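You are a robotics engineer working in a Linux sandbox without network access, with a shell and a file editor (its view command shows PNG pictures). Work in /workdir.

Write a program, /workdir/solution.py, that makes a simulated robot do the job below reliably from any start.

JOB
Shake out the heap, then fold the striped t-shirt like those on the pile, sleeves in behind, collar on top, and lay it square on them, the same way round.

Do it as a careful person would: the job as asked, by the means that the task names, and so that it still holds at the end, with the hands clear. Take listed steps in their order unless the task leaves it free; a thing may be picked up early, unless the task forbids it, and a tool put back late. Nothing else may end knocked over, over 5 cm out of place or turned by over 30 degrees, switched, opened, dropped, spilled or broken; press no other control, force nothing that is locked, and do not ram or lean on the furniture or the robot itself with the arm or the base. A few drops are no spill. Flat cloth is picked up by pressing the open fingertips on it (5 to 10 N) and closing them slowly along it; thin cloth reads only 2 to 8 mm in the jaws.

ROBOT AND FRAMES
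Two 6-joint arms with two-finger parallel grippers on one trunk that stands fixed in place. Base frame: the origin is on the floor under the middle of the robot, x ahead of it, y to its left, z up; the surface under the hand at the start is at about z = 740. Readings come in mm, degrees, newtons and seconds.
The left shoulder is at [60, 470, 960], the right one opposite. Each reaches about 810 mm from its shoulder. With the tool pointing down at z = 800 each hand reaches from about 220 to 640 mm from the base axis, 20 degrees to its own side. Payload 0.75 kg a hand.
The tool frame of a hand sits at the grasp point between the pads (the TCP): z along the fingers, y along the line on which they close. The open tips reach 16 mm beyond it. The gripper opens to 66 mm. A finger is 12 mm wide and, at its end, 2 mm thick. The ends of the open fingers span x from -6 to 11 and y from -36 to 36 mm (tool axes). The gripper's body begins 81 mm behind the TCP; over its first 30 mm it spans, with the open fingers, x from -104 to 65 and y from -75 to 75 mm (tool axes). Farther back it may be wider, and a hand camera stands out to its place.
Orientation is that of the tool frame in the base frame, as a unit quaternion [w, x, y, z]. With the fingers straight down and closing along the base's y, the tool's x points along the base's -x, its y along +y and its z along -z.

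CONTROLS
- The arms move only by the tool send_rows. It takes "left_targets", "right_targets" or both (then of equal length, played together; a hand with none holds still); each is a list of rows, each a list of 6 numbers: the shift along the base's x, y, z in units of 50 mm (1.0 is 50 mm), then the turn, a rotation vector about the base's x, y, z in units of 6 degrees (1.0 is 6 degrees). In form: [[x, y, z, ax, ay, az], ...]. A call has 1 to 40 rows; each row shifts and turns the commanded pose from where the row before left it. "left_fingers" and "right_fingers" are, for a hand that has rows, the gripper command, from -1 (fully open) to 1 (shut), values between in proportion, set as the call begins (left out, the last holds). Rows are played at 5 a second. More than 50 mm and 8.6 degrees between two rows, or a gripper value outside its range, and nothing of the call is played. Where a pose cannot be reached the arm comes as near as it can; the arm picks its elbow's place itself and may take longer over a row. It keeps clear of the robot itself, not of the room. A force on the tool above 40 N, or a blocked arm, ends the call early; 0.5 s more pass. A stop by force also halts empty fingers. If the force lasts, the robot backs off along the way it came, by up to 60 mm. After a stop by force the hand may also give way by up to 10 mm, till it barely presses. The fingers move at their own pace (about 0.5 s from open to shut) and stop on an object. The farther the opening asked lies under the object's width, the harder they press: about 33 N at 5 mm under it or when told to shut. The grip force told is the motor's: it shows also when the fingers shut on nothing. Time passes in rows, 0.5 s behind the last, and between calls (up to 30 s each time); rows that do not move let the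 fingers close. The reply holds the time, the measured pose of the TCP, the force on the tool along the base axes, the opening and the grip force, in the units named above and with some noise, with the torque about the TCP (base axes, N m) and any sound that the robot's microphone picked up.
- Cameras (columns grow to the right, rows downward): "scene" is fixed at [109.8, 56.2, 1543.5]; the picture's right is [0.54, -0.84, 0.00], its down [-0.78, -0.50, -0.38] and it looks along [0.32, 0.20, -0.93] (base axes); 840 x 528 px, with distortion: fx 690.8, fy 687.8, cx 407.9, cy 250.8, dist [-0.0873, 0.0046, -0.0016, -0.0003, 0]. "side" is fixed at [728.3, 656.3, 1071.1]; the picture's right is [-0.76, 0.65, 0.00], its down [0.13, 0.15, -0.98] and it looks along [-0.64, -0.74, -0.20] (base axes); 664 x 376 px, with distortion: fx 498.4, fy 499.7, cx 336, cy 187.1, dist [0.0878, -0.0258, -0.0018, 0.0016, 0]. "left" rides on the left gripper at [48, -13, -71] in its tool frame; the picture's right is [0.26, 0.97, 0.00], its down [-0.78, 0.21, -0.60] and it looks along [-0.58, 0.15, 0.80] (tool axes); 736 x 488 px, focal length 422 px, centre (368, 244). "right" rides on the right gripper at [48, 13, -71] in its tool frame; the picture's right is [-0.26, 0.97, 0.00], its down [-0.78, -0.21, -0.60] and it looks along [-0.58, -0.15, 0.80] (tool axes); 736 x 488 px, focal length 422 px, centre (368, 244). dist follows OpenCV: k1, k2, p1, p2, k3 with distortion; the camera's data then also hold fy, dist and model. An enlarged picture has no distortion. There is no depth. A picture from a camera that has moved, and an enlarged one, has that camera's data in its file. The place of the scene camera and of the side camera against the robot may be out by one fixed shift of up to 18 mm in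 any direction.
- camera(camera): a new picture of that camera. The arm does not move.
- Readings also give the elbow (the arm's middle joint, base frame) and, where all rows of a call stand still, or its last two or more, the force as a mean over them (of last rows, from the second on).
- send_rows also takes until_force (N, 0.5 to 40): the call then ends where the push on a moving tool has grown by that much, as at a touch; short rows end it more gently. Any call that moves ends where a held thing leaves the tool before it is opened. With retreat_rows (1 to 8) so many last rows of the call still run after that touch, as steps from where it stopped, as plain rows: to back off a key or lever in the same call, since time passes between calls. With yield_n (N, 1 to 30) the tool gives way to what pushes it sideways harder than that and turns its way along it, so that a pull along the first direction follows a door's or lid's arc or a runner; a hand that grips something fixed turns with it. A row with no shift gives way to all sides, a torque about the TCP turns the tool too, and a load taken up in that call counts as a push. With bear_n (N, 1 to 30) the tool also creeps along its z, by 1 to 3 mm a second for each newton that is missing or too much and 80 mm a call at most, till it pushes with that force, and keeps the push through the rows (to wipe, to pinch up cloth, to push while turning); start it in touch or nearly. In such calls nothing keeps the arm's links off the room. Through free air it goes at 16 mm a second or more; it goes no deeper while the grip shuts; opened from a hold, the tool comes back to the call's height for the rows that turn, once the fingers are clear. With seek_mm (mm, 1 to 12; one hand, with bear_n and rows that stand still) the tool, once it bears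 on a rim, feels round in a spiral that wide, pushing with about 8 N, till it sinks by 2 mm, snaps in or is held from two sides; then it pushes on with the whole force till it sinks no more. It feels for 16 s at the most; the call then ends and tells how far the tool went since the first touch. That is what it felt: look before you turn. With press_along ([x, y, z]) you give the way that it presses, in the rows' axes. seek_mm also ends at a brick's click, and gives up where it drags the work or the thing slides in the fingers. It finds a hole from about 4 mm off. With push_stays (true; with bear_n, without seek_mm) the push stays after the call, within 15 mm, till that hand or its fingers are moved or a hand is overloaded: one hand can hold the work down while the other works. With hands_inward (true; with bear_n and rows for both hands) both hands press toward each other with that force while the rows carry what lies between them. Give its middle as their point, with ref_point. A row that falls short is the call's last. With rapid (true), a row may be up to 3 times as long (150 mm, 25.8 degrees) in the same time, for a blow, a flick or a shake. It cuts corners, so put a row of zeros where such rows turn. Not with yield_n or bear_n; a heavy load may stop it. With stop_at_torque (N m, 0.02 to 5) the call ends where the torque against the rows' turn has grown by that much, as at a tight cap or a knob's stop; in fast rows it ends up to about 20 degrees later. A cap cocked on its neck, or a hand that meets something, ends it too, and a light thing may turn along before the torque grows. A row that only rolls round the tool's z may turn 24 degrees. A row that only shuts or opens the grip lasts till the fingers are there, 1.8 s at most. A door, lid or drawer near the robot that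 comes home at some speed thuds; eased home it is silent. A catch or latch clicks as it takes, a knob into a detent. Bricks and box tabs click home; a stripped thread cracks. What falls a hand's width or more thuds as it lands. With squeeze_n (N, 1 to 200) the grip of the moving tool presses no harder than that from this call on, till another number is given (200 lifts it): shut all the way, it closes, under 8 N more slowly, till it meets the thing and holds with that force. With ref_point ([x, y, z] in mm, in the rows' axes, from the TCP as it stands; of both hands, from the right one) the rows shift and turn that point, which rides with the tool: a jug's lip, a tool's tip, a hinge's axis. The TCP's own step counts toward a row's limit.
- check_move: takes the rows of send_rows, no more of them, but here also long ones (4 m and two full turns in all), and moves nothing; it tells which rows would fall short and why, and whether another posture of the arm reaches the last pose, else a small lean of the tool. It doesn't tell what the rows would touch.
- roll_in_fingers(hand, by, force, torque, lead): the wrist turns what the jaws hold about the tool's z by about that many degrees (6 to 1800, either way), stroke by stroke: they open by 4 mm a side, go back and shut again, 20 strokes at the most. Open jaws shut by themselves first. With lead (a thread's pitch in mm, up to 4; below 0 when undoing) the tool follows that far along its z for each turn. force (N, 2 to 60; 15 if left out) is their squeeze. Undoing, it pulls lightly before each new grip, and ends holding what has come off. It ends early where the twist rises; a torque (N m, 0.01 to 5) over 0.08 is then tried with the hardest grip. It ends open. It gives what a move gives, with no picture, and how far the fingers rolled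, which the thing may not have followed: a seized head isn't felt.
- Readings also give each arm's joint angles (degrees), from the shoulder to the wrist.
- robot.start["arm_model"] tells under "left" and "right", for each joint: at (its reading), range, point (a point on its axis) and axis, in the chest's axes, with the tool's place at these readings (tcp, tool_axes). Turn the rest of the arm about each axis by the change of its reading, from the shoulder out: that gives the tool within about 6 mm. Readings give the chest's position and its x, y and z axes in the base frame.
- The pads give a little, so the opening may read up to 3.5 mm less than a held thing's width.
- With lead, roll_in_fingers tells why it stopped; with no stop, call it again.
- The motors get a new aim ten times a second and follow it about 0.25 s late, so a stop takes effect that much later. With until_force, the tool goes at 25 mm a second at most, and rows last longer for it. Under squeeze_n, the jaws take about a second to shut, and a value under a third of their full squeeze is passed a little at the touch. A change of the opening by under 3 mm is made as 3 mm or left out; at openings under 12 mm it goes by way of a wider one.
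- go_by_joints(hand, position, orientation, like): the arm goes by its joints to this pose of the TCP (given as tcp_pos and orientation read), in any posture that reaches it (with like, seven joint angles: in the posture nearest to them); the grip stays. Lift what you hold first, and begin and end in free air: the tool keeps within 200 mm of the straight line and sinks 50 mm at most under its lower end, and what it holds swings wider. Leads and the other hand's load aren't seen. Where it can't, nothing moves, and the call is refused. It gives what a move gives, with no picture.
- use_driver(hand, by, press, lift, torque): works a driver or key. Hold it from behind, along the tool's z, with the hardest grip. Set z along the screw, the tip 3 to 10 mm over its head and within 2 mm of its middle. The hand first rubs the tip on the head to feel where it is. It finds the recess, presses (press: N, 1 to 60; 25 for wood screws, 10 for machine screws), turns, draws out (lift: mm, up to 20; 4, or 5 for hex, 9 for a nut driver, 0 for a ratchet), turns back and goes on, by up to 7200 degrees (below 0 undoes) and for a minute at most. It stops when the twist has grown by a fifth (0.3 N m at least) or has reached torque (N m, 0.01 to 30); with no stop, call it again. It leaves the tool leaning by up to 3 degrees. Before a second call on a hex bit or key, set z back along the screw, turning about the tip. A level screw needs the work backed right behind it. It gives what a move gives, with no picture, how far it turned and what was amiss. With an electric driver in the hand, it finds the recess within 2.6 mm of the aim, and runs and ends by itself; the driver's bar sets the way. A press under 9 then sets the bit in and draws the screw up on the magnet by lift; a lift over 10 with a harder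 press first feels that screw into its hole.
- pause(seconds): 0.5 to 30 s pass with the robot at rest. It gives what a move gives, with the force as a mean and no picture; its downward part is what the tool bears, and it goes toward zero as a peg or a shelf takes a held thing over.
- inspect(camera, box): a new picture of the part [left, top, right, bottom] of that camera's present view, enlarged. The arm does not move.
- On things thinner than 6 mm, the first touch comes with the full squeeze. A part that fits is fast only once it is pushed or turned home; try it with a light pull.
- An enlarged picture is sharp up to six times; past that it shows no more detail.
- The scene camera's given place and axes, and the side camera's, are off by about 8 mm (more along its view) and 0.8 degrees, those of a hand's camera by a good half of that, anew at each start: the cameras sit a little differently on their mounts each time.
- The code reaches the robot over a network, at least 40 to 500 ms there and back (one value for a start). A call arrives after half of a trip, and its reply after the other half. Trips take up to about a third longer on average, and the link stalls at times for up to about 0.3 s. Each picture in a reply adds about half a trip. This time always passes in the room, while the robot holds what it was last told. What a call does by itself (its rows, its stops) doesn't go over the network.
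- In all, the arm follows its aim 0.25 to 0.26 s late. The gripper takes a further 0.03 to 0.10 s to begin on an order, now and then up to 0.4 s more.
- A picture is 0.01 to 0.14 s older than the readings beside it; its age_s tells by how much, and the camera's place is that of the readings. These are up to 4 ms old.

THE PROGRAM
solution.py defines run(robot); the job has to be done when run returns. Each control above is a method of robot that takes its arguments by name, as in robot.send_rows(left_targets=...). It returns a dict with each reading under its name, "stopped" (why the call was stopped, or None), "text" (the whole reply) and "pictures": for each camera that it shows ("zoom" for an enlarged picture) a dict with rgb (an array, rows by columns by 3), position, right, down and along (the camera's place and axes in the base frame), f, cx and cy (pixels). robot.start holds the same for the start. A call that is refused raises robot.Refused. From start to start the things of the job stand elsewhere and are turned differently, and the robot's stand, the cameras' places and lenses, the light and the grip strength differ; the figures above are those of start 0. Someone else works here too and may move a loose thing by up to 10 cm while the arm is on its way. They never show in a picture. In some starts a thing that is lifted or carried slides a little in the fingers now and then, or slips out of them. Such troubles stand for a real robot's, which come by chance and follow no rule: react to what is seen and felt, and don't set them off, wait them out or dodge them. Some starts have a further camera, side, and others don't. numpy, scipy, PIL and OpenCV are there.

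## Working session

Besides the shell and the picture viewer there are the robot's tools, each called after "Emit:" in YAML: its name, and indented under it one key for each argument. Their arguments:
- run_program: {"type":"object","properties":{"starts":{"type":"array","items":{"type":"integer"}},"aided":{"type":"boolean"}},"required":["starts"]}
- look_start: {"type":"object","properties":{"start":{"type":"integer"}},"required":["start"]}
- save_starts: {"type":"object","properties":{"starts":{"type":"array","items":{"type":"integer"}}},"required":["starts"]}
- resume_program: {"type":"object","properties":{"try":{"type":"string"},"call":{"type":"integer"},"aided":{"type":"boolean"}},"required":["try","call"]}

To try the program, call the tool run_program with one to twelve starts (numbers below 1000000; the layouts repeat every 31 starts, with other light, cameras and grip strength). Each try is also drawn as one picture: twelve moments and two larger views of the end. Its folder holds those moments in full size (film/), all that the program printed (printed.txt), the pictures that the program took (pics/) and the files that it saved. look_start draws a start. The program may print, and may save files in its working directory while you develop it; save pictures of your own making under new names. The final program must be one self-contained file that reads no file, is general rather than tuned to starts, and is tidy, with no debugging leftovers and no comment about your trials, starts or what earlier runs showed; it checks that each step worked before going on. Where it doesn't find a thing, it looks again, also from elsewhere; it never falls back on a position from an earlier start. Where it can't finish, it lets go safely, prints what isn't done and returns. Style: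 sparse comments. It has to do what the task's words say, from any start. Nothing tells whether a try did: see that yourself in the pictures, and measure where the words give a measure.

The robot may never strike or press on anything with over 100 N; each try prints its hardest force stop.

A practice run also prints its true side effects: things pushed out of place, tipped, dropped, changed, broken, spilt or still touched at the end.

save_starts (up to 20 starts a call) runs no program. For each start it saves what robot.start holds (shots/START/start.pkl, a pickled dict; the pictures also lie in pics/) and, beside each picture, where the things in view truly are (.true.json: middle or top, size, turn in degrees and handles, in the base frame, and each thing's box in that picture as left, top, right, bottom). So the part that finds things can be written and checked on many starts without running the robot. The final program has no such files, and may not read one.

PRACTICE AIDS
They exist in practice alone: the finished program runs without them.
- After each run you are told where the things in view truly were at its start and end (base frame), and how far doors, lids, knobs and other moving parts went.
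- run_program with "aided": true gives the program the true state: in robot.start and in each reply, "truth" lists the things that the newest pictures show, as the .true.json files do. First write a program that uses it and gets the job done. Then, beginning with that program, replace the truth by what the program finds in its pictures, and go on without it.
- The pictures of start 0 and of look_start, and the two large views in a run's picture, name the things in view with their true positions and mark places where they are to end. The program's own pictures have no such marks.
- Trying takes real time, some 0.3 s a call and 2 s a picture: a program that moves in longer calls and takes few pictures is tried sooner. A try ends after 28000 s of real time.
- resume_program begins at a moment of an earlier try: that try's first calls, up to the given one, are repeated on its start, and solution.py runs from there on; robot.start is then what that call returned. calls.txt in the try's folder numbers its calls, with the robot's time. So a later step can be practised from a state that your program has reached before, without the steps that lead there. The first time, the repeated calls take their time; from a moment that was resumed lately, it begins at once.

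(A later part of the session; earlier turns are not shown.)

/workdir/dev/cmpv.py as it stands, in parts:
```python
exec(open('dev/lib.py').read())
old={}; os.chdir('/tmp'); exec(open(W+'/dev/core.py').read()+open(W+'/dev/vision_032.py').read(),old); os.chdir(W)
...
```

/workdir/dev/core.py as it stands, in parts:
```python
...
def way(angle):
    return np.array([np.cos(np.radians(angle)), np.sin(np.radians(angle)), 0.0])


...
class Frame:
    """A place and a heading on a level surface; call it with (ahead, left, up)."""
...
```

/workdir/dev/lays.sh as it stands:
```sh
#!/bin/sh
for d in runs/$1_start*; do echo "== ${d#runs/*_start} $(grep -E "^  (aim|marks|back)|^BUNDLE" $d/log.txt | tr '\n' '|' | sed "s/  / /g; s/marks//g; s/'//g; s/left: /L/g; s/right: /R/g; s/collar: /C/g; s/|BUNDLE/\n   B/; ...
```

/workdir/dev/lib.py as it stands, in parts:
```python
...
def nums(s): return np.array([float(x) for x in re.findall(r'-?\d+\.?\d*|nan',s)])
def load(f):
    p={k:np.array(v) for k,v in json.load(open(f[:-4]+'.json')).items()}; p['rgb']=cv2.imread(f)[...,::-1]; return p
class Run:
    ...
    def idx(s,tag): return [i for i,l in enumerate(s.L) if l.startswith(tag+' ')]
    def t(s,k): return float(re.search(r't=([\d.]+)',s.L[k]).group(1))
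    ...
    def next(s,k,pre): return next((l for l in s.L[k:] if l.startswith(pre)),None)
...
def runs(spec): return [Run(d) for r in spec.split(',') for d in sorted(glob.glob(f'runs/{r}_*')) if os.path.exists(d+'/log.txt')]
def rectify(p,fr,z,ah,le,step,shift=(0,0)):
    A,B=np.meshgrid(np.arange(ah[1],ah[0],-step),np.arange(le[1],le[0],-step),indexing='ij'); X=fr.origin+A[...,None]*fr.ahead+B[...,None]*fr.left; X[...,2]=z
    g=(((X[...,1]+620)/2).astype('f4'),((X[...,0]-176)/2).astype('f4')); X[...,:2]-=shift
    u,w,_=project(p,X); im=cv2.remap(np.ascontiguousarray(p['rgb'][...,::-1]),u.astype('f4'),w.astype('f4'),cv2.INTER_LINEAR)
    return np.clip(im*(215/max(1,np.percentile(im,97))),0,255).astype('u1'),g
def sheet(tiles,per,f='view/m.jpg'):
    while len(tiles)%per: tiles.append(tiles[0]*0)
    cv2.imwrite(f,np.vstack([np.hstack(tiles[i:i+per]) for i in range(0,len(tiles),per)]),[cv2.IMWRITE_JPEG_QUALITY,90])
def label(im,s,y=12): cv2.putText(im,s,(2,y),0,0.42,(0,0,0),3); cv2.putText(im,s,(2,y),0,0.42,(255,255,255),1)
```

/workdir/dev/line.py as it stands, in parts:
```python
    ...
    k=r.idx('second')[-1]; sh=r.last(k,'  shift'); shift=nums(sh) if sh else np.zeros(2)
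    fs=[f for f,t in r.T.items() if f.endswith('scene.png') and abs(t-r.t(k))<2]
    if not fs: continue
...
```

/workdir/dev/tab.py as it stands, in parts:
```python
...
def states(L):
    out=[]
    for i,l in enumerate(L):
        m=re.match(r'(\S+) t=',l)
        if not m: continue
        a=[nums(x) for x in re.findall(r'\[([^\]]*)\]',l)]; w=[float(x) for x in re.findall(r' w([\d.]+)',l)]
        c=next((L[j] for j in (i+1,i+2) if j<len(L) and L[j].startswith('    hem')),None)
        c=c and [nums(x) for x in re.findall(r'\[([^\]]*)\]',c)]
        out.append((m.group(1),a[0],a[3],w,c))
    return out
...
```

Emit:
run_program:
  starts: [242,243,244,245,246,247,248,249,250,251,252,253]

```text
start 242: the program ran to its end; ended at 255 s after 99 calls; force stops 0; side effects: none; picture: runs/033_start242/film.png
truly, at the start (base frame, mm): striped t-shirt middle [442.0, -118.0, 772.0], its own corners (two of the hem, then the upper outer ends) [[364.0, -133.0, 741.0], [435.0, -116.0, 741.0], [504.0, -210.0, 741.0], [377.0, -49.0, 741.0]], the middle of its top edge [528.0, -130.0, 745.0], 21% lying open; yo-yo middle [240.0, -420.0, 755.0], turned 90.0 degrees; folded red t-shirt middle [385.0, 354.0, 801.0], turned -89.0 degrees; folded grey t-shirt middle [391.0, 350.0, 780.0], turned -89.0 degrees; green shorts middle [423.0, -519.0, 768.0], its own corners (two of the hem, then the upper outer ends) [[377.0, -502.0, 741.0], [404.0, -611.0, 741.0], [454.0, -572.0, 743.0], [471.0, -535.0, 741.0]], the middle of its top edge [543.0, -530.0, 756.0], 25% lying open; folded yellow t-shirt middle [388.0, 354.0, 759.0], turned -90.0 degrees; t-shirt board middle [388.0, 353.0, 744.0], turned -90.0 degrees
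truly, at the end (base frame, mm): striped t-shirt middle [368.0, 354.0, 831.0], its own corners (two of the hem, then the upper outer ends) [[445.0, 381.0, 831.0], [400.0, 294.0, 818.0], [409.0, 323.0, 840.0], [397.0, 366.0, 824.0]], the middle of its top edge [485.0, 349.0, 813.0], 25% lying open; green shorts middle [423.0, -519.0, 768.0], its own corners (two of the hem, then the upper outer ends) [[377.0, -502.0, 741.0], [404.0, -611.0, 741.0], [454.0, -572.0, 743.0], [471.0, -535.0, 741.0]], the middle of its top edge [543.0, -530.0, 756.0], 25% lying open; folded red t-shirt middle [380.0, 351.0, 801.0], turned -89.0 degrees; whistle middle [213.0, -541.0, 749.0], turned -98.0 degrees; yo-yo middle [240.0, -420.0, 755.0], turned 90.0 degrees; folded grey t-shirt middle [389.0, 351.0, 780.0], turned -87.0 degrees; folded yellow t-shirt middle [385.0, 353.0, 759.0], turned -89.0 degrees; t-shirt board middle [386.0, 352.0, 744.0], turned -87.0 degrees

start 243: the program ran to its end; ended at 267 s after 116 calls; force stops 1, the hardest at 40 N; side effects: none; picture: runs/033_start243/film.png
truly, at the start (base frame, mm): striped t-shirt middle [454.0, 227.0, 772.0], its own corners (two of the hem, then the upper outer ends) [[377.0, 206.0, 741.0], [447.0, 229.0, 741.0], [522.0, 140.0, 741.0], [385.0, 291.0, 741.0]], the middle of its top edge [541.0, 221.0, 745.0], 20% lying open; yo-yo middle [240.0, -170.0, 755.0], turned 90.0 degrees; green shorts middle [423.0, -269.0, 768.0], its own corners (two of the hem, then the upper outer ends) [[377.0, -252.0, 741.0], [404.0, -361.0, 741.0], [454.0, -322.0, 743.0], [471.0, -285.0, 741.0]], the middle of its top edge [543.0, -280.0, 756.0], 25% lying open; folded red t-shirt middle [361.0,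 568.0, 801.0], turned -74.0 degrees; folded grey t-shirt middle [367.0, 566.0, 780.0], turned -74.0 degrees; whistle middle [213.0, -291.0, 749.0], turned -98.0 degrees; folded yellow t-shirt middle [363.0, 568.0, 759.0], turned -75.0 degrees; t-shirt board middle [364.0, 568.0, 744.0], turned -74.0 degrees
truly, at the end (base frame, mm): striped t-shirt middle [354.0, 572.0, 832.0], its own corners (two of the hem, then the upper outer ends) [[430.0, 615.0, 814.0], [401.0, 504.0, 825.0], [397.0, 532.0, 824.0], [362.0, 577.0, 842.0]], the middle of its top edge [470.0, 613.0, 805.0], 27% lying open; folded red t-shirt middle [352.0, 574.0, 801.0], turned -76.0 degrees; folded grey t-shirt middle [361.0, 576.0, 780.0], turned -76.0 degrees; folded yellow t-shirt middle [357.0, 576.0, 759.0], turned -77.0 degrees; t-shirt board middle [359.0, 573.0, 744.0], turned -76.0 degrees; green shorts middle [423.0, -269.0, 768.0], its own corners (two of the hem, then the upper outer ends) [[377.0, -252.0, 741.0], [404.0, -361.0, 741.0], [454.0, -322.0, 743.0], [471.0, -285.0, 741.0]], the middle of its top edge [543.0, -280.0, 756.0], 25% lying open

start 244: the program ran to its end; ended at 221 s after 103 calls; force stops 0; side effects: none; picture: runs/033_start244/film.png
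truly, at the start (base frame, mm): striped t-shirt middle [453.0, 12.0, 772.0], its own corners (two of the hem, then the upper outer ends) [[374.0, 21.0, 741.0], [447.0, 17.0, 741.0], [484.0, -94.0, 741.0], [412.0, 97.0, 741.0]], the middle of its top edge [531.0, -25.0, 745.0], 20% lying open; folded red t-shirt middle [394.0, 439.0, 801.0], turned -65.0 degrees; folded grey t-shirt middle [400.0, 432.0, 780.0], turned -65.0 degrees; yo-yo middle [240.0, -320.0, 755.0], turned 90.0 degrees; folded yellow t-shirt middle [397.0, 441.0, 759.0], turned -66.0 degrees; t-shirt board middle [398.0, 440.0, 744.0], turned -66.0 degrees; green shorts middle [423.0, -419.0, 768.0], its own corners (two of the hem, then the upper outer ends) [[378.0, -402.0, 741.0], [404.0, -511.0, 741.0], [454.0, -472.0, 743.0], [471.0, -435.0, 741.0]], the middle of its top edge [543.0, -429.0, 756.0], 25% lying open; whistle middle [213.0, -441.0, 749.0], turned -98.0 degrees
truly, at the end (base frame, mm): striped t-shirt middle [382.0, 427.0, 830.0], its own corners (two of the hem, then the upper outer ends) [[444.0, 444.0, 822.0], [454.0, 399.0, 820.0], [453.0, 417.0, 824.0], [427.0, 438.0, 827.0]], the middle of its top edge [470.0, 474.0, 813.0], 26% lying open; folded red t-shirt middle [394.0, 427.0, 801.0], turned -64.0 degrees; folded grey t-shirt middle [398.0, 420.0, 780.0], turned -64.0 degrees; folded yellow t-shirt middle [395.0, 428.0, 759.0], turned -66.0 degrees; green shorts middle [423.0, -419.0, 768.0], its own corners (two of the hem, then the upper outer ends) [[378.0, -402.0, 741.0], [404.0, -511.0, 741.0], [454.0, -472.0, 743.0], [471.0, -435.0, 741.0]], the middle of its top edge [543.0, -429.0, 756.0], 25% lying open; t-shirt board middle [395.0, 425.0, 744.0],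 turned -65.0 degrees; whistle middle [213.0, -441.0, 749.0], turned -98.0 degrees; yo-yo middle [240.0, -320.0, 755.0], turned 90.0 degrees

start 245: the program ran to its end; ended at 236 s after 88 calls; force stops 0; side effects: none; picture: runs/033_start245/film.png
truly, at the start (base frame, mm): striped t-shirt middle [456.0, -15.0, 772.0], its own corners (two of the hem, then the upper outer ends) [[377.0, -16.0, 741.0], [450.0, -11.0, 741.0], [501.0, -116.0, 741.0], [405.0, 65.0, 741.0]], the middle of its top edge [539.0, -41.0, 745.0], 21% lying open; folded red t-shirt middle [333.0, 418.0, 801.0], turned -61.0 degrees; folded grey t-shirt middle [338.0, 411.0, 780.0], turned -60.0 degrees; folded yellow t-shirt middle [335.0, 419.0, 759.0], turned -62.0 degrees; yo-yo middle [240.0, -320.0, 755.0], turned 90.0 degrees; t-shirt board middle [336.0, 419.0, 744.0], turned -61.0 degrees; green shorts middle [423.0, -419.0, 768.0], its own corners (two of the hem, then the upper outer ends) [[377.0, -402.0, 741.0], [404.0, -511.0, 741.0], [454.0, -472.0, 743.0], [471.0, -435.0, 741.0]], the middle of its top edge [543.0, -430.0, 756.0], 25% lying open
truly, at the end (base frame, mm): striped t-shirt middle [307.0, 412.0, 831.0], its own corners (two of the hem, then the upper outer ends) [[345.0, 440.0, 813.0], [351.0, 368.0, 837.0], [369.0, 430.0, 812.0], [348.0, 441.0, 841.0]], the middle of its top edge [418.0, 460.0, 813.0], 27% lying open; folded red t-shirt middle [323.0, 412.0, 801.0], turned -65.0 degrees; folded grey t-shirt middle [328.0, 405.0, 780.0], turned -65.0 degrees; folded yellow t-shirt middle [325.0, 413.0, 759.0], turned -66.0 degrees; green shorts middle [423.0, -419.0, 768.0], its own corners (two of the hem, then the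 upper outer ends) [[377.0, -402.0, 741.0], [404.0, -511.0, 741.0], [454.0, -472.0, 743.0], [471.0, -435.0, 741.0]], the middle of its top edge [543.0, -430.0, 756.0], 25% lying open; t-shirt board middle [324.0, 417.0, 744.0], turned -64.0 degrees; whistle middle [213.0, -441.0, 749.0], turned -98.0 degrees; yo-yo middle [240.0, -320.0, 755.0], turned 90.0 degrees

start 246: the program ran to its end; ended at 230 s after 95 calls; force stops 0; side effects: none; picture: runs/033_start246/film.png
truly, at the start (base frame, mm): striped t-shirt middle [475.0, -154.0, 772.0], its own corners (two of the hem, then the upper outer ends) [[397.0, -141.0, 741.0], [469.0, -149.0, 741.0], [502.0, -261.0, 741.0], [438.0, -67.0, 741.0]], the middle of its top edge [552.0, -194.0, 745.0], 21% lying open; folded red t-shirt middle [402.0, 305.0, 801.0], turned -84.0 degrees; folded grey t-shirt middle [408.0, 306.0, 780.0], turned -83.0 degrees; folded yellow t-shirt middle [404.0, 306.0, 759.0], turned -85.0 degrees; yo-yo middle [290.0, -470.0, 755.0], turned 90.0 degrees; t-shirt board middle [405.0, 305.0, 744.0], turned -84.0 degrees
truly, at the end (base frame, mm): striped t-shirt middle [375.0, 311.0, 831.0], its own corners (two of the hem, then the upper outer ends) [[445.0, 341.0, 822.0], [440.0, 228.0, 813.0], [413.0, 286.0, 824.0], [398.0, 317.0, 833.0]], the middle of its top edge [492.0, 335.0, 817.0], 27% lying open; whistle middle [263.0, -591.0, 749.0], turned -98.0 degrees; yo-yo middle [290.0, -470.0, 755.0], turned 90.0 degrees; green shorts middle [473.0, -569.0, 768.0], its own corners (two of the hem, then the upper outer ends) [[427.0, -552.0, 741.0], [454.0, -661.0, 741.0], [504.0, -622.0, 743.0], [521.0, -585.0, 741.0]], the middle of its top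 edge [593.0, -580.0, 756.0], 25% lying open; folded red t-shirt middle [370.0, 304.0, 801.0], turned -79.0 degrees; folded grey t-shirt middle [380.0, 306.0, 780.0], turned -79.0 degrees; folded yellow t-shirt middle [376.0, 305.0, 759.0], turned -81.0 degrees; t-shirt board middle [376.0, 305.0, 744.0], turned -80.0 degrees

start 247: the program ran to its end; ended at 244 s after 102 calls; force stops 0; side effects: none; picture: runs/033_start247/film.png
truly, at the start (base frame, mm): striped t-shirt middle [431.0, 184.0, 772.0], its own corners (two of the hem, then the upper outer ends) [[356.0, 209.0, 741.0], [426.0, 190.0, 741.0], [440.0, 74.0, 741.0], [409.0, 276.0, 741.0]], the middle of its top edge [500.0, 131.0, 745.0], 21% lying open; green shorts middle [423.0, -319.0, 768.0], its own corners (two of the hem, then the upper outer ends) [[378.0, -302.0, 741.0], [404.0, -411.0, 741.0], [454.0, -372.0, 743.0], [471.0, -335.0, 741.0]], the middle of its top edge [543.0, -329.0, 756.0], 25% lying open; folded red t-shirt middle [320.0, 524.0, 801.0], turned -101.0 degrees; folded grey t-shirt middle [323.0, 511.0, 780.0], turned -100.0 degrees; folded yellow t-shirt middle [323.0, 524.0, 759.0], turned -102.0 degrees; t-shirt board middle [323.0, 522.0, 744.0], turned -101.0 degrees
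truly, at the end (base frame, mm): striped t-shirt middle [304.0, 549.0, 831.0], its own corners (two of the hem, then the upper outer ends) [[359.0, 536.0, 820.0], [357.0, 539.0, 826.0], [354.0, 530.0, 828.0], [336.0, 553.0, 847.0]], the middle of its top edge [419.0, 524.0, 820.0], 26% lying open; folded red t-shirt middle [319.0, 546.0, 801.0], turned -106.0 degrees; folded grey t-shirt middle [325.0, 537.0, 780.0], turned -103.0 degrees; folded yellow t-shirt middle [326.0, 547.0, 759.0], turned -105.0 degrees; t-shirt board middle [325.0, 543.0, 744.0], turned -104.0 degrees; green shorts middle [423.0, -319.0, 768.0], its own corners (two of the hem, then the upper outer ends) [[378.0, -302.0, 741.0], [404.0, -411.0, 741.0], [454.0, -372.0, 743.0], [471.0, -335.0, 741.0]], the middle of its top edge [543.0, -329.0, 756.0], 25% lying open

start 248: the program ran to its end; ended at 239 s after 100 calls; force stops 0; side effects: none; picture: runs/033_start248/film.png
truly, at the start (base frame, mm): striped t-shirt middle [433.0, 156.0, 772.0], its own corners (two of the hem, then the upper outer ends) [[356.0, 175.0, 741.0], [428.0, 162.0, 741.0], [453.0, 48.0, 741.0], [403.0, 246.0, 741.0]], the middle of its top edge [507.0, 111.0, 745.0], 21% lying open; folded red t-shirt middle [388.0, 506.0, 801.0], turned -84.0 degrees; folded grey t-shirt middle [395.0, 507.0, 780.0], turned -83.0 degrees; folded yellow t-shirt middle [391.0, 507.0, 759.0], turned -85.0 degrees; t-shirt board middle [391.0, 506.0, 744.0], turned -84.0 degrees; green shorts middle [423.0, -319.0, 768.0], its own corners (two of the hem, then the upper outer ends) [[378.0, -302.0, 741.0], [404.0, -411.0, 741.0], [454.0, -372.0, 743.0], [471.0, -335.0, 741.0]], the middle of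 its top edge [543.0, -329.0, 756.0], 25% lying open
truly, at the end (base frame, mm): striped t-shirt middle [384.0, 510.0, 830.0], its own corners (two of the hem, then the upper outer ends) [[460.0, 517.0, 816.0], [468.0, 420.0, 822.0], [442.0, 480.0, 818.0], [413.0, 505.0, 838.0]], the middle of its top edge [490.0, 516.0, 813.0], 27% lying open; folded red t-shirt middle [393.0, 506.0, 801.0], turned -88.0 degrees; folded grey t-shirt middle [402.0, 507.0, 780.0], turned -86.0 degrees; folded yellow t-shirt middle [398.0, 509.0, 759.0], turned -88.0 degrees; t-shirt board middle [399.0, 508.0, 744.0], turned -87.0 degrees; green shorts middle [423.0, -319.0, 768.0], its own corners (two of the hem, then the upper outer ends) [[378.0, -302.0, 741.0], [404.0, -411.0, 741.0], [454.0, -372.0, 743.0], [471.0, -335.0, 741.0]], the middle of its top edge [543.0, -329.0, 756.0], 25% lying open; whistle middle [213.0, -341.0, 749.0], turned -98.0 degrees

start 249: the program ran to its end; ended at 226 s after 94 calls; force stops 0; side effects: none; picture: runs/033_start249/film.png
truly, at the start (base frame, mm): striped t-shirt middle [457.0, -31.0, 772.0], its own corners (two of the hem, then the upper outer ends) [[379.0, -46.0, 741.0], [450.0, -28.0, 741.0], [519.0, -122.0, 741.0], [392.0, 38.0, 741.0]], the middle of its top edge [543.0, -42.0, 745.0], 20% lying open; folded red t-shirt middle [328.0, 321.0, 801.0], turned -112.0 degrees; folded grey t-shirt middle [328.0, 317.0, 780.0], turned -111.0 degrees; folded yellow t-shirt middle [331.0, 321.0, 759.0], turned -113.0 degrees; t-shirt board middle [331.0, 319.0, 744.0], turned -112.0 degrees; yo-yo middle [240.0, -420.0, 755.0], turned 90.0 degrees
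truly, at the end (base frame, mm): striped t-shirt middle [330.0, 338.0, 829.0], its own corners (two of the hem, then the upper outer ends) [[409.0, 347.0, 823.0], [384.0, 269.0, 816.0], [364.0, 285.0, 832.0], [359.0, 333.0, 829.0]], the middle of its top edge [449.0, 316.0, 813.0], 27% lying open; green shorts middle [423.0, -519.0, 768.0], its own corners (two of the hem, then the upper outer ends) [[378.0, -502.0, 741.0], [404.0, -611.0, 741.0], [454.0, -572.0, 743.0], [471.0, -535.0, 741.0]], the middle of its top edge [543.0, -529.0, 756.0], 25% lying open; whistle middle [213.0, -541.0, 749.0], turned -98.0 degrees; folded red t-shirt middle [338.0, 335.0, 801.0], turned -109.0 degrees; yo-yo middle [240.0, -420.0, 755.0], turned 90.0 degrees; folded grey t-shirt middle [339.0, 328.0, 780.0], turned -108.0 degrees; folded yellow t-shirt middle [341.0, 334.0, 759.0], turned -110.0 degrees; t-shirt board middle [342.0, 336.0, 744.0], turned -109.0 degrees

start 250: the program ran to its end; ended at 203 s after 92 calls; force stops 0; side effects: none; picture: runs/033_start250/film.png
truly, at the start (base frame, mm): striped t-shirt middle [472.0, 54.0, 772.0], its own corners (two of the hem, then the upper outer ends) [[396.0, 77.0, 741.0], [467.0, 59.0, 741.0], [485.0, -56.0, 741.0], [447.0, 145.0, 741.0]], the middle of its top edge [543.0, 4.0, 745.0], 20% lying open; folded red t-shirt middle [311.0, 448.0, 801.0], turned -84.0 degrees; folded grey t-shirt middle [318.0, 449.0, 780.0], turned -83.0 degrees; folded yellow t-shirt middle [314.0, 448.0, 759.0], turned -85.0 degrees; t-shirt board middle [315.0, 447.0, 744.0], turned -84.0 degrees; green shorts middle [423.0, -419.0, 768.0], its own corners (two of the hem, then the upper outer ends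) [[377.0, -402.0, 741.0], [404.0, -511.0, 741.0], [454.0, -472.0, 743.0], [471.0, -435.0, 741.0]], the middle of its top edge [543.0, -430.0, 756.0], 25% lying open
truly, at the end (base frame, mm): striped t-shirt middle [308.0, 452.0, 830.0], its own corners (two of the hem, then the upper outer ends) [[364.0, 441.0, 816.0], [360.0, 403.0, 818.0], [367.0, 416.0, 821.0], [354.0, 460.0, 828.0]], the middle of its top edge [435.0, 454.0, 817.0], 27% lying open; folded red t-shirt middle [319.0, 446.0, 801.0], turned -86.0 degrees; folded grey t-shirt middle [326.0, 447.0, 780.0], turned -85.0 degrees; folded yellow t-shirt middle [323.0, 448.0, 759.0], turned -86.0 degrees; t-shirt board middle [324.0, 448.0, 744.0], turned -86.0 degrees; green shorts middle [423.0, -419.0, 768.0], its own corners (two of the hem, then the upper outer ends) [[377.0, -402.0, 741.0], [404.0, -511.0, 741.0], [454.0, -472.0, 743.0], [471.0, -435.0, 741.0]], the middle of its top edge [543.0, -430.0, 756.0], 25% lying open; whistle middle [213.0, -441.0, 749.0], turned -98.0 degrees; yo-yo middle [240.0, -320.0, 755.0], turned 90.0 degrees

start 251: the program ran to its end; ended at 311 s after 129 calls; force stops 0; side effects: none; picture: runs/033_start251/film.png
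truly, at the start (base frame, mm): striped t-shirt middle [446.0, -143.0, 772.0], its own corners (two of the hem, then the upper outer ends) [[367.0, -148.0, 741.0], [439.0, -139.0, 741.0], [496.0, -241.0, 741.0], [390.0, -66.0, 741.0]], the middle of its top edge [530.0, -165.0, 745.0], 21% lying open; folded red t-shirt middle [420.0, 318.0, 801.0], turned -109.0 degrees; folded grey t-shirt middle [421.0, 311.0, 780.0], turned -108.0 degrees; folded yellow t-shirt middle [423.0, 317.0, 759.0], turned -110.0 degrees; t-shirt board middle [423.0, 316.0, 744.0], turned -109.0 degrees; yo-yo middle [290.0, -470.0, 755.0], turned 90.0 degrees
truly, at the end (base frame, mm): striped t-shirt middle [398.0, 307.0, 829.0], its own corners (two of the hem, then the upper outer ends) [[502.0, 297.0, 816.0], [447.0, 232.0, 822.0], [427.0, 295.0, 828.0], [428.0, 310.0, 829.0]], the middle of its top edge [499.0, 251.0, 825.0], 26% lying open; whistle middle [263.0, -591.0, 749.0], turned -98.0 degrees; yo-yo middle [290.0, -470.0, 755.0], turned 90.0 degrees; green shorts middle [473.0, -569.0, 768.0], its own corners (two of the hem, then the upper outer ends) [[427.0, -552.0, 741.0], [454.0, -661.0, 741.0], [504.0, -622.0, 743.0], [521.0, -585.0, 741.0]], the middle of its top edge [593.0, -580.0, 756.0], 25% lying open; folded red t-shirt middle [416.0, 299.0, 801.0], turned -113.0 degrees; folded grey t-shirt middle [419.0, 296.0, 780.0], turned -112.0 degrees; folded yellow t-shirt middle [422.0, 299.0, 759.0], turned -114.0 degrees; t-shirt board middle [423.0, 299.0, 744.0], turned -113.0 degrees

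start 252: the program ran to its end; ended at 403 s after 166 calls; force stops 1, the hardest at 40 N; side effects: none; picture: runs/033_start252/film.png
truly, at the start (base frame, mm): striped t-shirt middle [432.0, 158.0, 772.0], its own corners (two of the hem, then the upper outer ends) [[355.0, 141.0, 741.0], [425.0, 160.0, 741.0], [497.0, 68.0, 741.0], [366.0, 225.0, 741.0]], the middle of its top edge [519.0, 149.0, 745.0], 20% lying open; folded red t-shirt middle [385.0, 489.0, 801.0], turned -106.0 degrees; folded grey t-shirt middle [386.0, 480.0, 780.0], turned -105.0 degrees; folded yellow t-shirt middle [388.0, 489.0, 759.0], turned -107.0 degrees; t-shirt board middle [388.0, 488.0, 744.0], turned -106.0 degrees; yo-yo middle [240.0, -270.0, 755.0], turned 90.0 degrees; green shorts middle [423.0, -369.0, 768.0], its own corners (two of the hem, then the upper outer ends) [[378.0, -352.0, 741.0], [404.0, -461.0, 741.0], [454.0, -422.0, 743.0], [471.0, -385.0, 741.0]], the middle of its top edge [543.0, -379.0, 756.0], 25% lying open; whistle middle [213.0, -391.0, 749.0], turned -98.0 degrees
truly, at the end (base frame, mm): striped t-shirt middle [365.0, 477.0, 830.0], its own corners (two of the hem, then the upper outer ends) [[414.0, 487.0, 816.0], [428.0, 424.0, 818.0], [425.0, 462.0, 812.0], [411.0, 475.0, 837.0]], the middle of its top edge [475.0, 462.0, 820.0], 26% lying open; folded red t-shirt middle [381.0, 481.0, 801.0], turned -107.0 degrees; folded grey t-shirt middle [385.0, 472.0, 780.0], turned -105.0 degrees; folded yellow t-shirt middle [386.0, 481.0, 759.0], turned -107.0 degrees; t-shirt board middle [388.0, 480.0, 744.0], turned -106.0 degrees; green shorts middle [423.0, -369.0, 768.0], its own corners (two of the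 hem, then the upper outer ends) [[378.0, -352.0, 741.0], [404.0, -461.0, 741.0], [454.0, -422.0, 743.0], [471.0, -385.0, 741.0]], the middle of its top edge [543.0, -379.0, 756.0], 25% lying open; whistle middle [213.0, -391.0, 749.0], turned -98.0 degrees
shake_out: the fingers did not catch the cloth
shake_out: the fingers did not catch the cloth
shake_out: the cloth slipped from the fingers

start 253: the program ran to its end; ended at 225 s after 83 calls; force stops 0; side effects: none; picture: runs/033_start253/film.png
truly, at the start (base frame, mm): striped t-shirt middle [445.0, -12.0, 772.0], its own corners (two of the hem, then the upper outer ends) [[366.0, -1.0, 741.0], [439.0, -8.0, 741.0], [474.0, -119.0, 741.0], [406.0, 74.0, 741.0]], the middle of its top edge [522.0, -51.0, 745.0], 20% lying open; folded red t-shirt middle [372.0, 438.0, 801.0], turned -95.0 degrees; folded grey t-shirt middle [375.0, 429.0, 780.0], turned -94.0 degrees; yo-yo middle [240.0, -320.0, 755.0], turned 90.0 degrees; folded yellow t-shirt middle [375.0, 438.0, 759.0], turned -96.0 degrees; t-shirt board middle [375.0, 437.0, 744.0], turned -95.0 degrees; green shorts middle [423.0, -419.0, 768.0], its own corners (two of the hem, then the upper outer ends) [[377.0, -402.0, 741.0], [404.0, -511.0, 741.0], [454.0, -472.0, 743.0], [471.0, -435.0, 741.0]], the middle of its top edge [543.0, -430.0, 756.0], 25% lying open
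truly, at the end (base frame, mm): striped t-shirt middle [362.0, 441.0, 830.0], its own corners (two of the hem, then the upper outer ends) [[415.0, 463.0, 817.0], [421.0, 382.0, 824.0], [394.0, 438.0, 826.0], [375.0, 460.0, 834.0]], the middle of its top edge [477.0, 427.0, 813.0], 26% lying open; folded red t-shirt middle [374.0, 438.0, 801.0], turned -96.0 degrees; folded grey t-shirt middle [379.0, 431.0, 780.0], turned -94.0 degrees; folded yellow t-shirt middle [379.0, 439.0, 759.0], turned -96.0 degrees; t-shirt board middle [380.0, 438.0, 744.0], turned -94.0 degrees; green shorts middle [423.0, -419.0, 768.0], its own corners (two of the hem, then the upper outer ends) [[377.0, -402.0, 741.0], [404.0, -511.0, 741.0], [454.0, -472.0, 743.0], [471.0, -435.0, 741.0]], the middle of its top edge [543.0, -430.0, 756.0], 25% lying open; whistle middle [213.0, -441.0, 749.0], turned -98.0 degrees; yo-yo middle [240.0, -320.0, 755.0], turned 90.0 degrees
```

```bash
cd /workdir; python3 dev/top.py 033; cp view/m.jpg view/top33.jpg; dev/lays.sh 033 | cut -c1-260; grep -n -B12 -A3 -m3 "TROUBLE" runs/033_start252/log.txt | sed 's/array//g' | cut -c1-220; grep -A1 '^!!' runs/033_start243/log.txt | cut -c1-200
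```

```text
== 242  aim 0 0|  {C-18, L-5, R4} end 107| aim 0 9|  {C-7, L-4, R6} end 113
   B (339,224 @1.3) size [218. 180.] bare [0. 0.] [-0. -0.] collar -8.274307703756051 fill 0.89|  [-9. -0. 0.]|
== 243  aim 0 0|  {C22, L10, R9} end 120| aim -8 -14|  {C10, L4, R-1} end 122
   B (316,230 @0.2) size [214. 192.] bare [-4. 0.] [-0. -0.] collar 11.76806326154852 fill 0.89|  [1. 6. 0.]|
== 244  aim 0 0|  {C4, L5, R12} end 107
   B (307,213 @10.7) size [217. 185.] bare [ 0. -2.] [-0. -0.] collar -4.061621237447891 fill 0.89|  [-11. -1.  0.]|
== 245  aim 0 0|  {C-2, L9, R4} end 117
   B (331,215 @0.3) size [222. 190.] bare [0. 0.] [ 0. -0.] collar -5.998142005383844 fill 0.89|  [-8. -7. 0.]|
== 246  aim 0 0|  {C0, L2, R0} end 132
   B (338,206 @4.1) size [212. 183.] bare [-13.  0.] [ 0. -0.] collar 1.7621469759158295 fill 0.92|  [-21. -1.  0.]|
== 247  aim 0 0|  {C11, L-7, R16} end 114
   B (306,232 @-6.1) size [238. 182.] bare [0. 0.] [ 0. -0.] collar 17.823250397048326 fill 0.85|  [ 28. -22.  0.]|  [-6. 23. 0.]|
== 248  aim 0 0|  {C2, L3, R17} end 108| aim -8 -4|  {C-4, L-1, R-18} end 108| aim 1 -0|  {C-4, L0, R-27} end 106| aim 18 3|  {C-2, L2, R-19} end 106
   B (324,234 @-3.6) size [213. 212.] bare [0. 0.] [-0. -0.] collar 7.441572674172384 fill 0.86|  [8. 9. 0.]|
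== 249  aim 0 0|  {L11, R13} end 121| aim -10 -10|  {L9, R3} end 122
   B (321,243 @-1.7) size [228. 191.] bare [0. 0.] [ 0. -0.] collar 15.629172099113259 fill 0.89|  [12. 16. 0.]|
== 250  aim 0 0|  {C9, L5, R25} end 121| aim -12 -9|  {C-3, L-3, R15} end 123
   B (329,223 @-1.9) size [237. 184.] bare [ 0. -4.] [-0. -0.] collar -11.876950619414082 fill 0.90|  [18. 11. 0.]|
== 251  aim 0 0|  {R26} end 99| aim -13 -13|  {R7} end 102
   B (348,241 @-5.3) size [226. 188.] bare [0. 0.] [ 1. -0.] collar -7.034174707274602 fill 0.90|  [-18. -24.  0.]|  [-11. -15.  0.]|
== 252  aim 0 0|  {C-4, L-16, R3} end 111
   B (321,204 @-1.2) size [228. 177.] bare [0. 0.] [-0. 5.] collar 1.355001667996337 fill 0.92|  [-10. -11.  0.]|
== 253  aim 0 0|  {C-2, L-2, R11} end 115
   B (331,231 @-0.4) size [217. 174.] bare [0. 0.] [-0. -0.] collar -5.554007140911196 fill 0.92|  [3. 3. 0.]|
1-  pile None (387,487 @-15.7) None
2-heap t=6.6 real=9 l:[ 333.  560. 1073.] e[ 3.  0. -7.] F[10.  2.  3.] w66.0 r:[ 333. -560. 1072.] e[ 3. -0. -8.] F[11. -3.  6.] w66.0
3-  ends {'left': ([354., 242., 740.]), 'right': ([506.,  52., 740.])} (np.float64(-240.0), np.float64(404.0)) 30800
4-  peek left [354. 242. 740.] [ -9. -11.   0.]
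5-  grips {'left': (([364., 213., 740.]), (-43.42645075051401, 20)), 'right': (([484.,  63., 740.]), (60.8084098640098, 32))}
6-press t=16.1 real=32 l:[367. 210. 747.] e[ 8. -7. 14.] F[ 4.  0. 26.] w39.8 r:[484.  63. 745.] e[ 4.  4. 12.] F[11. 12. 12.] w39.8
7-shut t=22.4 real=101 l:[366. 207. 747.] e[  7. -10.  14.] F[-2. -0. 20.] w4.3 r:[494.  55. 744.] e[14. -4. 11.] F[ 7.  2. 12.] w0.0
8-press t=25.6 real=156 l:[366. 207. 747.] e[  7. -10.  14.] F[-1. -1. 20.] w4.3 r:[481.  70. 745.] e[ 7.  5. 16.] F[11. 12. 14.] w46.1
9-shut t=31.4 real=222 l:[366. 207. 747.] e[  7. -10.  14.] F[-2. -1. 22.] w4.3 r:[494.  60. 745.] e[20. -4. 16.] F[ 9.  0. 11.] w0.0
10-press t=34.6 real=259 l:[366. 207. 747.] e[  7. -10.  14.] F[-2. -1. 20.] w4.3 r:[475.  77. 745.] e[ 6.  6. 18.] F[11. 13. 15.] w52.3
11-shut t=40.4 real=317 l:[366. 207. 747.] e[  7. -10.  14.] F[-1. -2. 21.] w4.3 r:[488.  67. 744.] e[20. -5. 17.] F[ 5. -2. 14.] w0.5
12:TROUBLE shake_out the fingers did not catch the cloth
13-!! t=47.0 real=389 l:[366. 206. 749.] e[  7. -11.  16.] F[-0. -1.  1.] w45.4 r:[470.  78. 746.] e[ 2.  7. 19.] F[ 3.  4. 17.] w45.1
14-    ["left hand out of reach, approached as far as the arm can: row 1 (row 1: the arm can't take that pose from this posture; short by 0.0 mm and 3.0 degrees)"]
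15-heap t=61.9 real=446 l:[ 329.  560. 1076.] e[-1.  0. -4.] F[-6. -2. -6.] w45.4 r:[ 330. -562. 1070.] e[  0.  -2. -10.] F[-1. -1. -9.] w45.6
16-  ends {'left': ([352., 240., 740.]), 'right': ([504.,  56., 740.])} (np.float64(-240.0), np.float64(404.0)) 30688
17-  peek left [352. 240. 740.] [-11. -13.   0.]
18-  grips {'left': (([360., 210., 740.]), (-43.0081577776986, 20)), 'right': (([479.,  65., 740.]), (62.19661682563557, 32))}
19-press t=71.4 real=462 l:[365. 206. 747.] e[ 9. -7. 14.] F[ 3.  2. 28.] w39.8 r:[480.  63. 745.] e[ 5.  3. 12.] F[ 8. 10. 15.] w40.3
20-shut t=77.2 real=519 l:[362. 201. 748.] e[  7. -12.  15.] F[ 1. -4. 24.] w6.5 r:[492.  55. 744.] e[16. -5. 11.] F[11.  4. 12.] w0.0
21-press t=80.3 real=548 l:[362. 201. 748.] e[  7. -12.  15.] F[ 1. -3. 22.] w6.2 r:[475.  70. 745.] e[ 6.  4. 16.] F[ 9. 10. 15.] w45.8
22-shut t=81.7 real=558 l:[362. 201. 748.] e[  7. -12.  15.] F[-1. -3. 24.] w6.2 r:[488.  61. 744.] e[19. -6. 15.] F[ 5. -3. 12.] w0.0
23-press t=84.9 real=583 l:[362. 201. 748.] e[  7. -12.  15.] F[-0. -3. 22.] w6.2 r:[471.  78. 745.] e[ 8.  5. 18.] F[ 8. 10. 18.] w52.1
24-shut t=90.7 real=643 l:[362. 201. 748.] e[  7. -12.  15.] F[-1. -2. 23.] w6.2 r:[486.  68. 744.] e[22. -5. 17.] F[ 3. -7. 13.] w0.0
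25:TROUBLE shake_out the fingers did not catch the cloth
26-!! t=92.8 real=664 l:[362. 201. 749.] e[  7. -13.  16.] F[-2.  1.  0.] w44.9 r:[467.  79. 745.] e[ 3.  6. 18.] F[ 6.  7. 19.] w44.6
27-    ["left hand out of reach, approached as far as the arm can: row 1 (row 1: the arm can't take that pose from this posture; short by 0.0 mm and 4.0 degrees)"]
28-heap t=107.7 real=718 l:[ 328.  560. 1076.] e[-2. -0. -4.] F[-9. -1. -8.] w45.1 r:[ 329. -561. 1073.] e[-1. -1. -7.] F[-4.  2. -8.] w45.4
29-  ends {'left': ([346., 236., 740.]), 'right': ([504.,  56., 740.])} (np.float64(-240.0), np.float64(404.0)) 30760
30-  peek left [346. 236. 740.] [-11. -15.   0.]
31-  grips {'left': (([355., 204., 740.]), (-40.794469734510756, 20)), 'right': (([479.,  63., 740.]), (63.411027368054874, 32))}
32-press t=117.3 real=733 l:[359. 203. 747.] e[ 8. -6. 14.] F[ 1. -1. 26.] w40.1 r:[479.  60. 745.] e[ 4.  2. 12.] F[ 7.  6. 16.] w39.8
33-shut t=123.1 real=785 l:[357. 198. 748.] e[  6. -10.  15.] F[-4. -3. 25.] w6.5 r:[492.  52. 744.] e[16. -6. 11.] F[13.  4. 11.] w0.0
34-!! t=124.3 real=795 l:[357. 198. 749.] e[  6. -10.  16.] F[-3.  2.  3.] w6.2 r:[477.  62. 745.] e[ 1.  4. 12.] F[-2. -2.  1.] w30.2
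35-    ['stopped in row 1 (right hand): the force on the tool passed its limit at 40 N (the readings are from after the stop); the commanded pose is now the measured one']
36-press t=127.3 real=825 l:[357. 197. 749.] e[  7. -11.  16.] F[-1.  0.  2.] w6.0 r:[479.  68. 745.] e[10.  4. 16.] F[12. 14.  8.] w46.1
37-shut t=129.0 real=841 l:[357. 197. 749.] e[  7. -11.  16.] F[-1.  0.  1.] w6.0 r:[489.  61. 745.] e[20. -3. 16.] F[16. 11.  6.] w0.0
38-press t=132.1 real=871 l:[357. 198. 749.] e[  6. -11.  16.] F[-1.  0.  2.] w6.0 r:[474.  76. 745.] e[11.  5. 18.] F[17. 19.  6.] w51.6
39-shut t=137.9 real=938 l:[357. 198. 749.] e[  7. -11.  16.] F[-0. -0.  1.] w6.0 r:[482.  68. 745.] e[19. -3. 18.] F[7. 2. 4.] w1.7
40:TROUBLE shake_out the cloth slipped from the fingers
41-  pile None (387,487 @-15.7) None
42-heap t=155.5 real=987 l:[ 330.  559. 1079.] e[-0. -1. -1.] F[ 0. -1.  5.] w44.9 r:[ 330. -560. 1078.] e[-0.  0. -2.] F[ 3. -0.  5.] w44.6
43-  ends {'left': ([304., 240., 740.]), 'right': ([512.,  66., 740.])} (np.float64(-240.0), np.float64(404.0)) 32180
!! t=33.4 real=182 l:[389. 277. 745.] e[ 6. -8. 12.] F[-5. -0. 20.] w5.9 r:[498.  50. 743.] e[16. -7. 10.] F[-1. -1.  0.] w45.8
    ["right hand out of reach, approached as far as the arm can: row 1 (row 1: the arm can't take that pose from this posture; short by 0.0 mm and 3.0 degrees)"]
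--
!! t=37.5 real=229 l:[389. 277. 746.] e[ 6. -9. 13.] F[ 1. -1.  4.] w5.6 r:[486.  67. 743.] e[ 8.  2. 14.] F[-3. -4.  2.] w0.0
    ['stopped in row 1 (right hand): the force on the tool passed its limit at 40 N (the readings are from after the stop); the commanded pose is now the measured one']
```

View /workdir/view/top33.jpg

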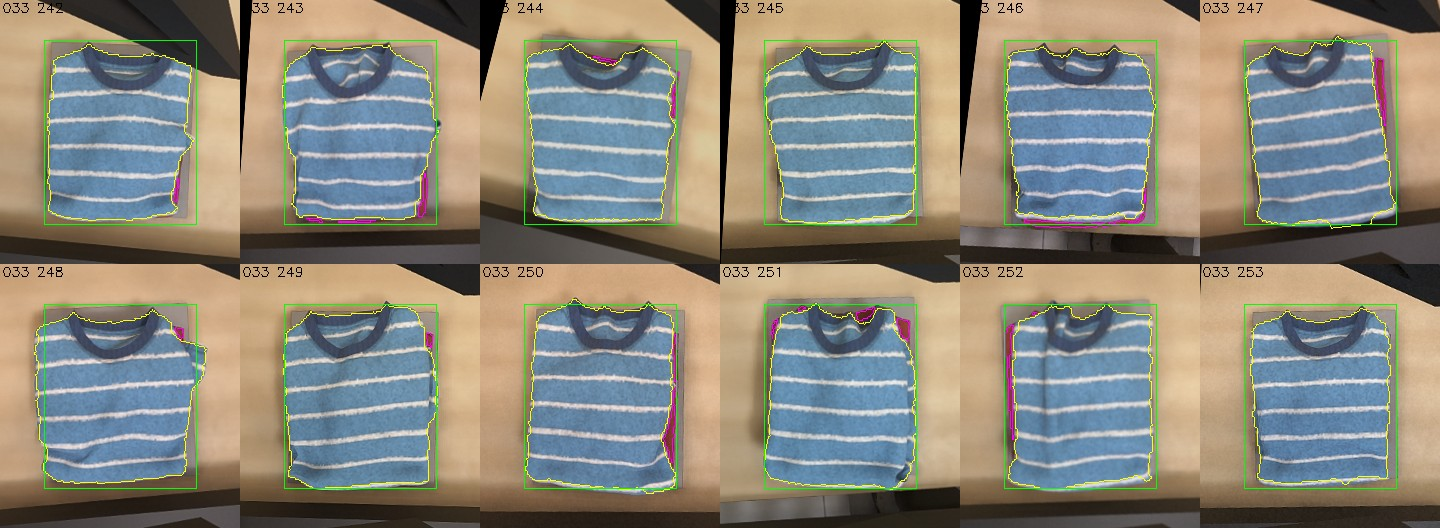

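```bash
cd /workdir; python3 - <<'E'
exec(open('dev/lib.py').read())
rows=[]
for r in runs('030,031,032,033'):
    k0=r.idx('heap')[0]; 
    k1=next((i for i in range(k0,len(r.L)) if r.L[i].startswith(('laid','TROUBLE'))),len(r.L))
    seg=r.L[k0:k1]
    G=[i for i,l in enumerate(seg) if l.startswith("  grips") and "'right'" in l]
    drag=sum(l.startswith("  grips") and "'right'" not in l for l in seg)
    if not G: continue
    n=nums(seg[G[0]].replace('float64','')); p=n[5:8]; d=np.hypot(p[0]-60,p[1]+470)
    sh=[l for l in seg[G[0]:] if l.startswith('shut')]
    w=[re.findall(r' w([\d.]+)',l) for l in sh]
    e=nums(re.findall(r'e\[[^]]*\]',sh[0])[1]) if sh else None
    rows.append((d,r.name,p[:2],n[8:10],'drag' *drag,'peek' if any('peek right' in l for l in seg) else 'NOPEEK',[x[1] for x in w],e,r.L[k1][:7]))
for x in sorted(rows,key=lambda x:-x[0])[:22]: print("%.0f"%x[0],*x[1:])
E
```

```text
690 031 212 [485.  73.] [54. 32.] drag NOPEEK ['2.4'] [-2. 10. 11.] laid t=
688 031 221 [485.  71.] [62. 32.]  NOPEEK ['2.7'] [ 8.  2. 13.] TROUBLE
681 033 252 [484.  63.] [61. 32.]  NOPEEK ['0.0', '0.0', '0.5'] [14. -4. 11.] TROUBLE
681 033 243 [485.  62.] [53. 32.] drag NOPEEK ['0.0', '0.0', '3.1'] [18. -8.  9.] laid t=
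680 032 240 [530.  22.] [60. 32.]  NOPEEK ['3.4'] [ 7.  2. 12.] laid t=
677 031 209 [533.  14.] [59. 32.]  NOPEEK ['3.1'] [ 3.  6. 11.] laid t=
674 030 178 [526.  17.] [57. 32.]  peek ['0.0', '3.9'] [ 4. -1. 12.] laid t=
664 030 185 [436.  77.] [68. 32.]  peek ['2.3'] [ 7. -5.  9.] laid t=
663 031 217 [441.  73.] [71. 32.]  peek ['3.4'] [0. 0. 0.] laid t=
663 032 231 [461.  58.] [67. 32.] drag peek ['3.8'] [ 8.  3. 14.] laid t=
663 031 201 [481.  42.] [65. 32.]  peek ['4.1'] [ 9.  3. 10.] laid t=
661 032 233 [485.  36.] [67. 32.]  peek ['2.7'] [ 6.  8. 17.] laid t=
659 033 247 [434.  73.] [78. 32.]  peek ['2.3'] [ 8.  4. 11.] laid t=
659 033 248 [445.  65.] [72. 32.]  peek ['2.4'] [ 7.  4. 13.] laid t=
658 032 232 [484.  33.] [70. 32.]  peek ['2.6'] [-5.  8.  9.] laid t=
656 031 200 [457.  52.] [76. 32.] drag peek ['4.3'] [ 8.  3. 11.] laid t=
644 031 204 [478.  20.] [80. 30.] drag peek ['5.2'] [ 3.  7. 13.] laid t=
639 032 236 [480.  12.] [85. 30.] drag peek ['3.6'] [1. 5. 9.] laid t=
636 031 205 [472.  15.] [86. 30.] drag peek ['2.9'] [7. 4. 9.] laid t=
636 030 197 [427.  49.] [92. 28.]  peek ['2.6'] [ 1.  1. 13.] laid t=
635 032 235 [472.  13.] [86. 28.] drag peek ['4.5'] [ 7.  5. 12.] laid t=
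623 032 230 [467.   2.] [92. 26.]  peek ['4.2'] [4. 4. 6.] laid t=
```

```bash
cd /workdir; python3 - <<'E'
exec(open('dev/lib.py').read())
tiles=[]
for d,tr in (('033_start252',(497,68)),('033_start243',(522,140)),('031_start221',None),('032_start235',(543,44))):
    r=Run('runs/'+d)
    ks=r.idx('heap')
    for k in (ks[0],ks[min(1,len(ks)-1)]):
        f=[f for f,t in r.T.items() if f.endswith('scene.png') and t<=r.t(k)+.01][-1]
        im,g=rectify(load(f),Frame((450,130),0),748,(-170,170),(-170,170),1.0)
        def px(p): return int(170-(p[1]-130)),int(170-(p[0]-450))
        G=next(l for l in r.L[k:] if l.startswith('  grips') and "'right'" in l); n=nums(G.replace('float64',''))
        for p,yaw in ((n[0:2],n[3]),(n[5:7],n[8])):
            a=way(yaw+90)[:2]*20; cv2.line(im,px(p+a),px(p-a),(0,0,255),2)
        if tr and k==ks[0]: cv2.circle(im,px(tr),3,(0,255,0),-1)
        label(im,r.name); tiles.append(im)
sheet(tiles,4)
E
```

```text
(no output)
```

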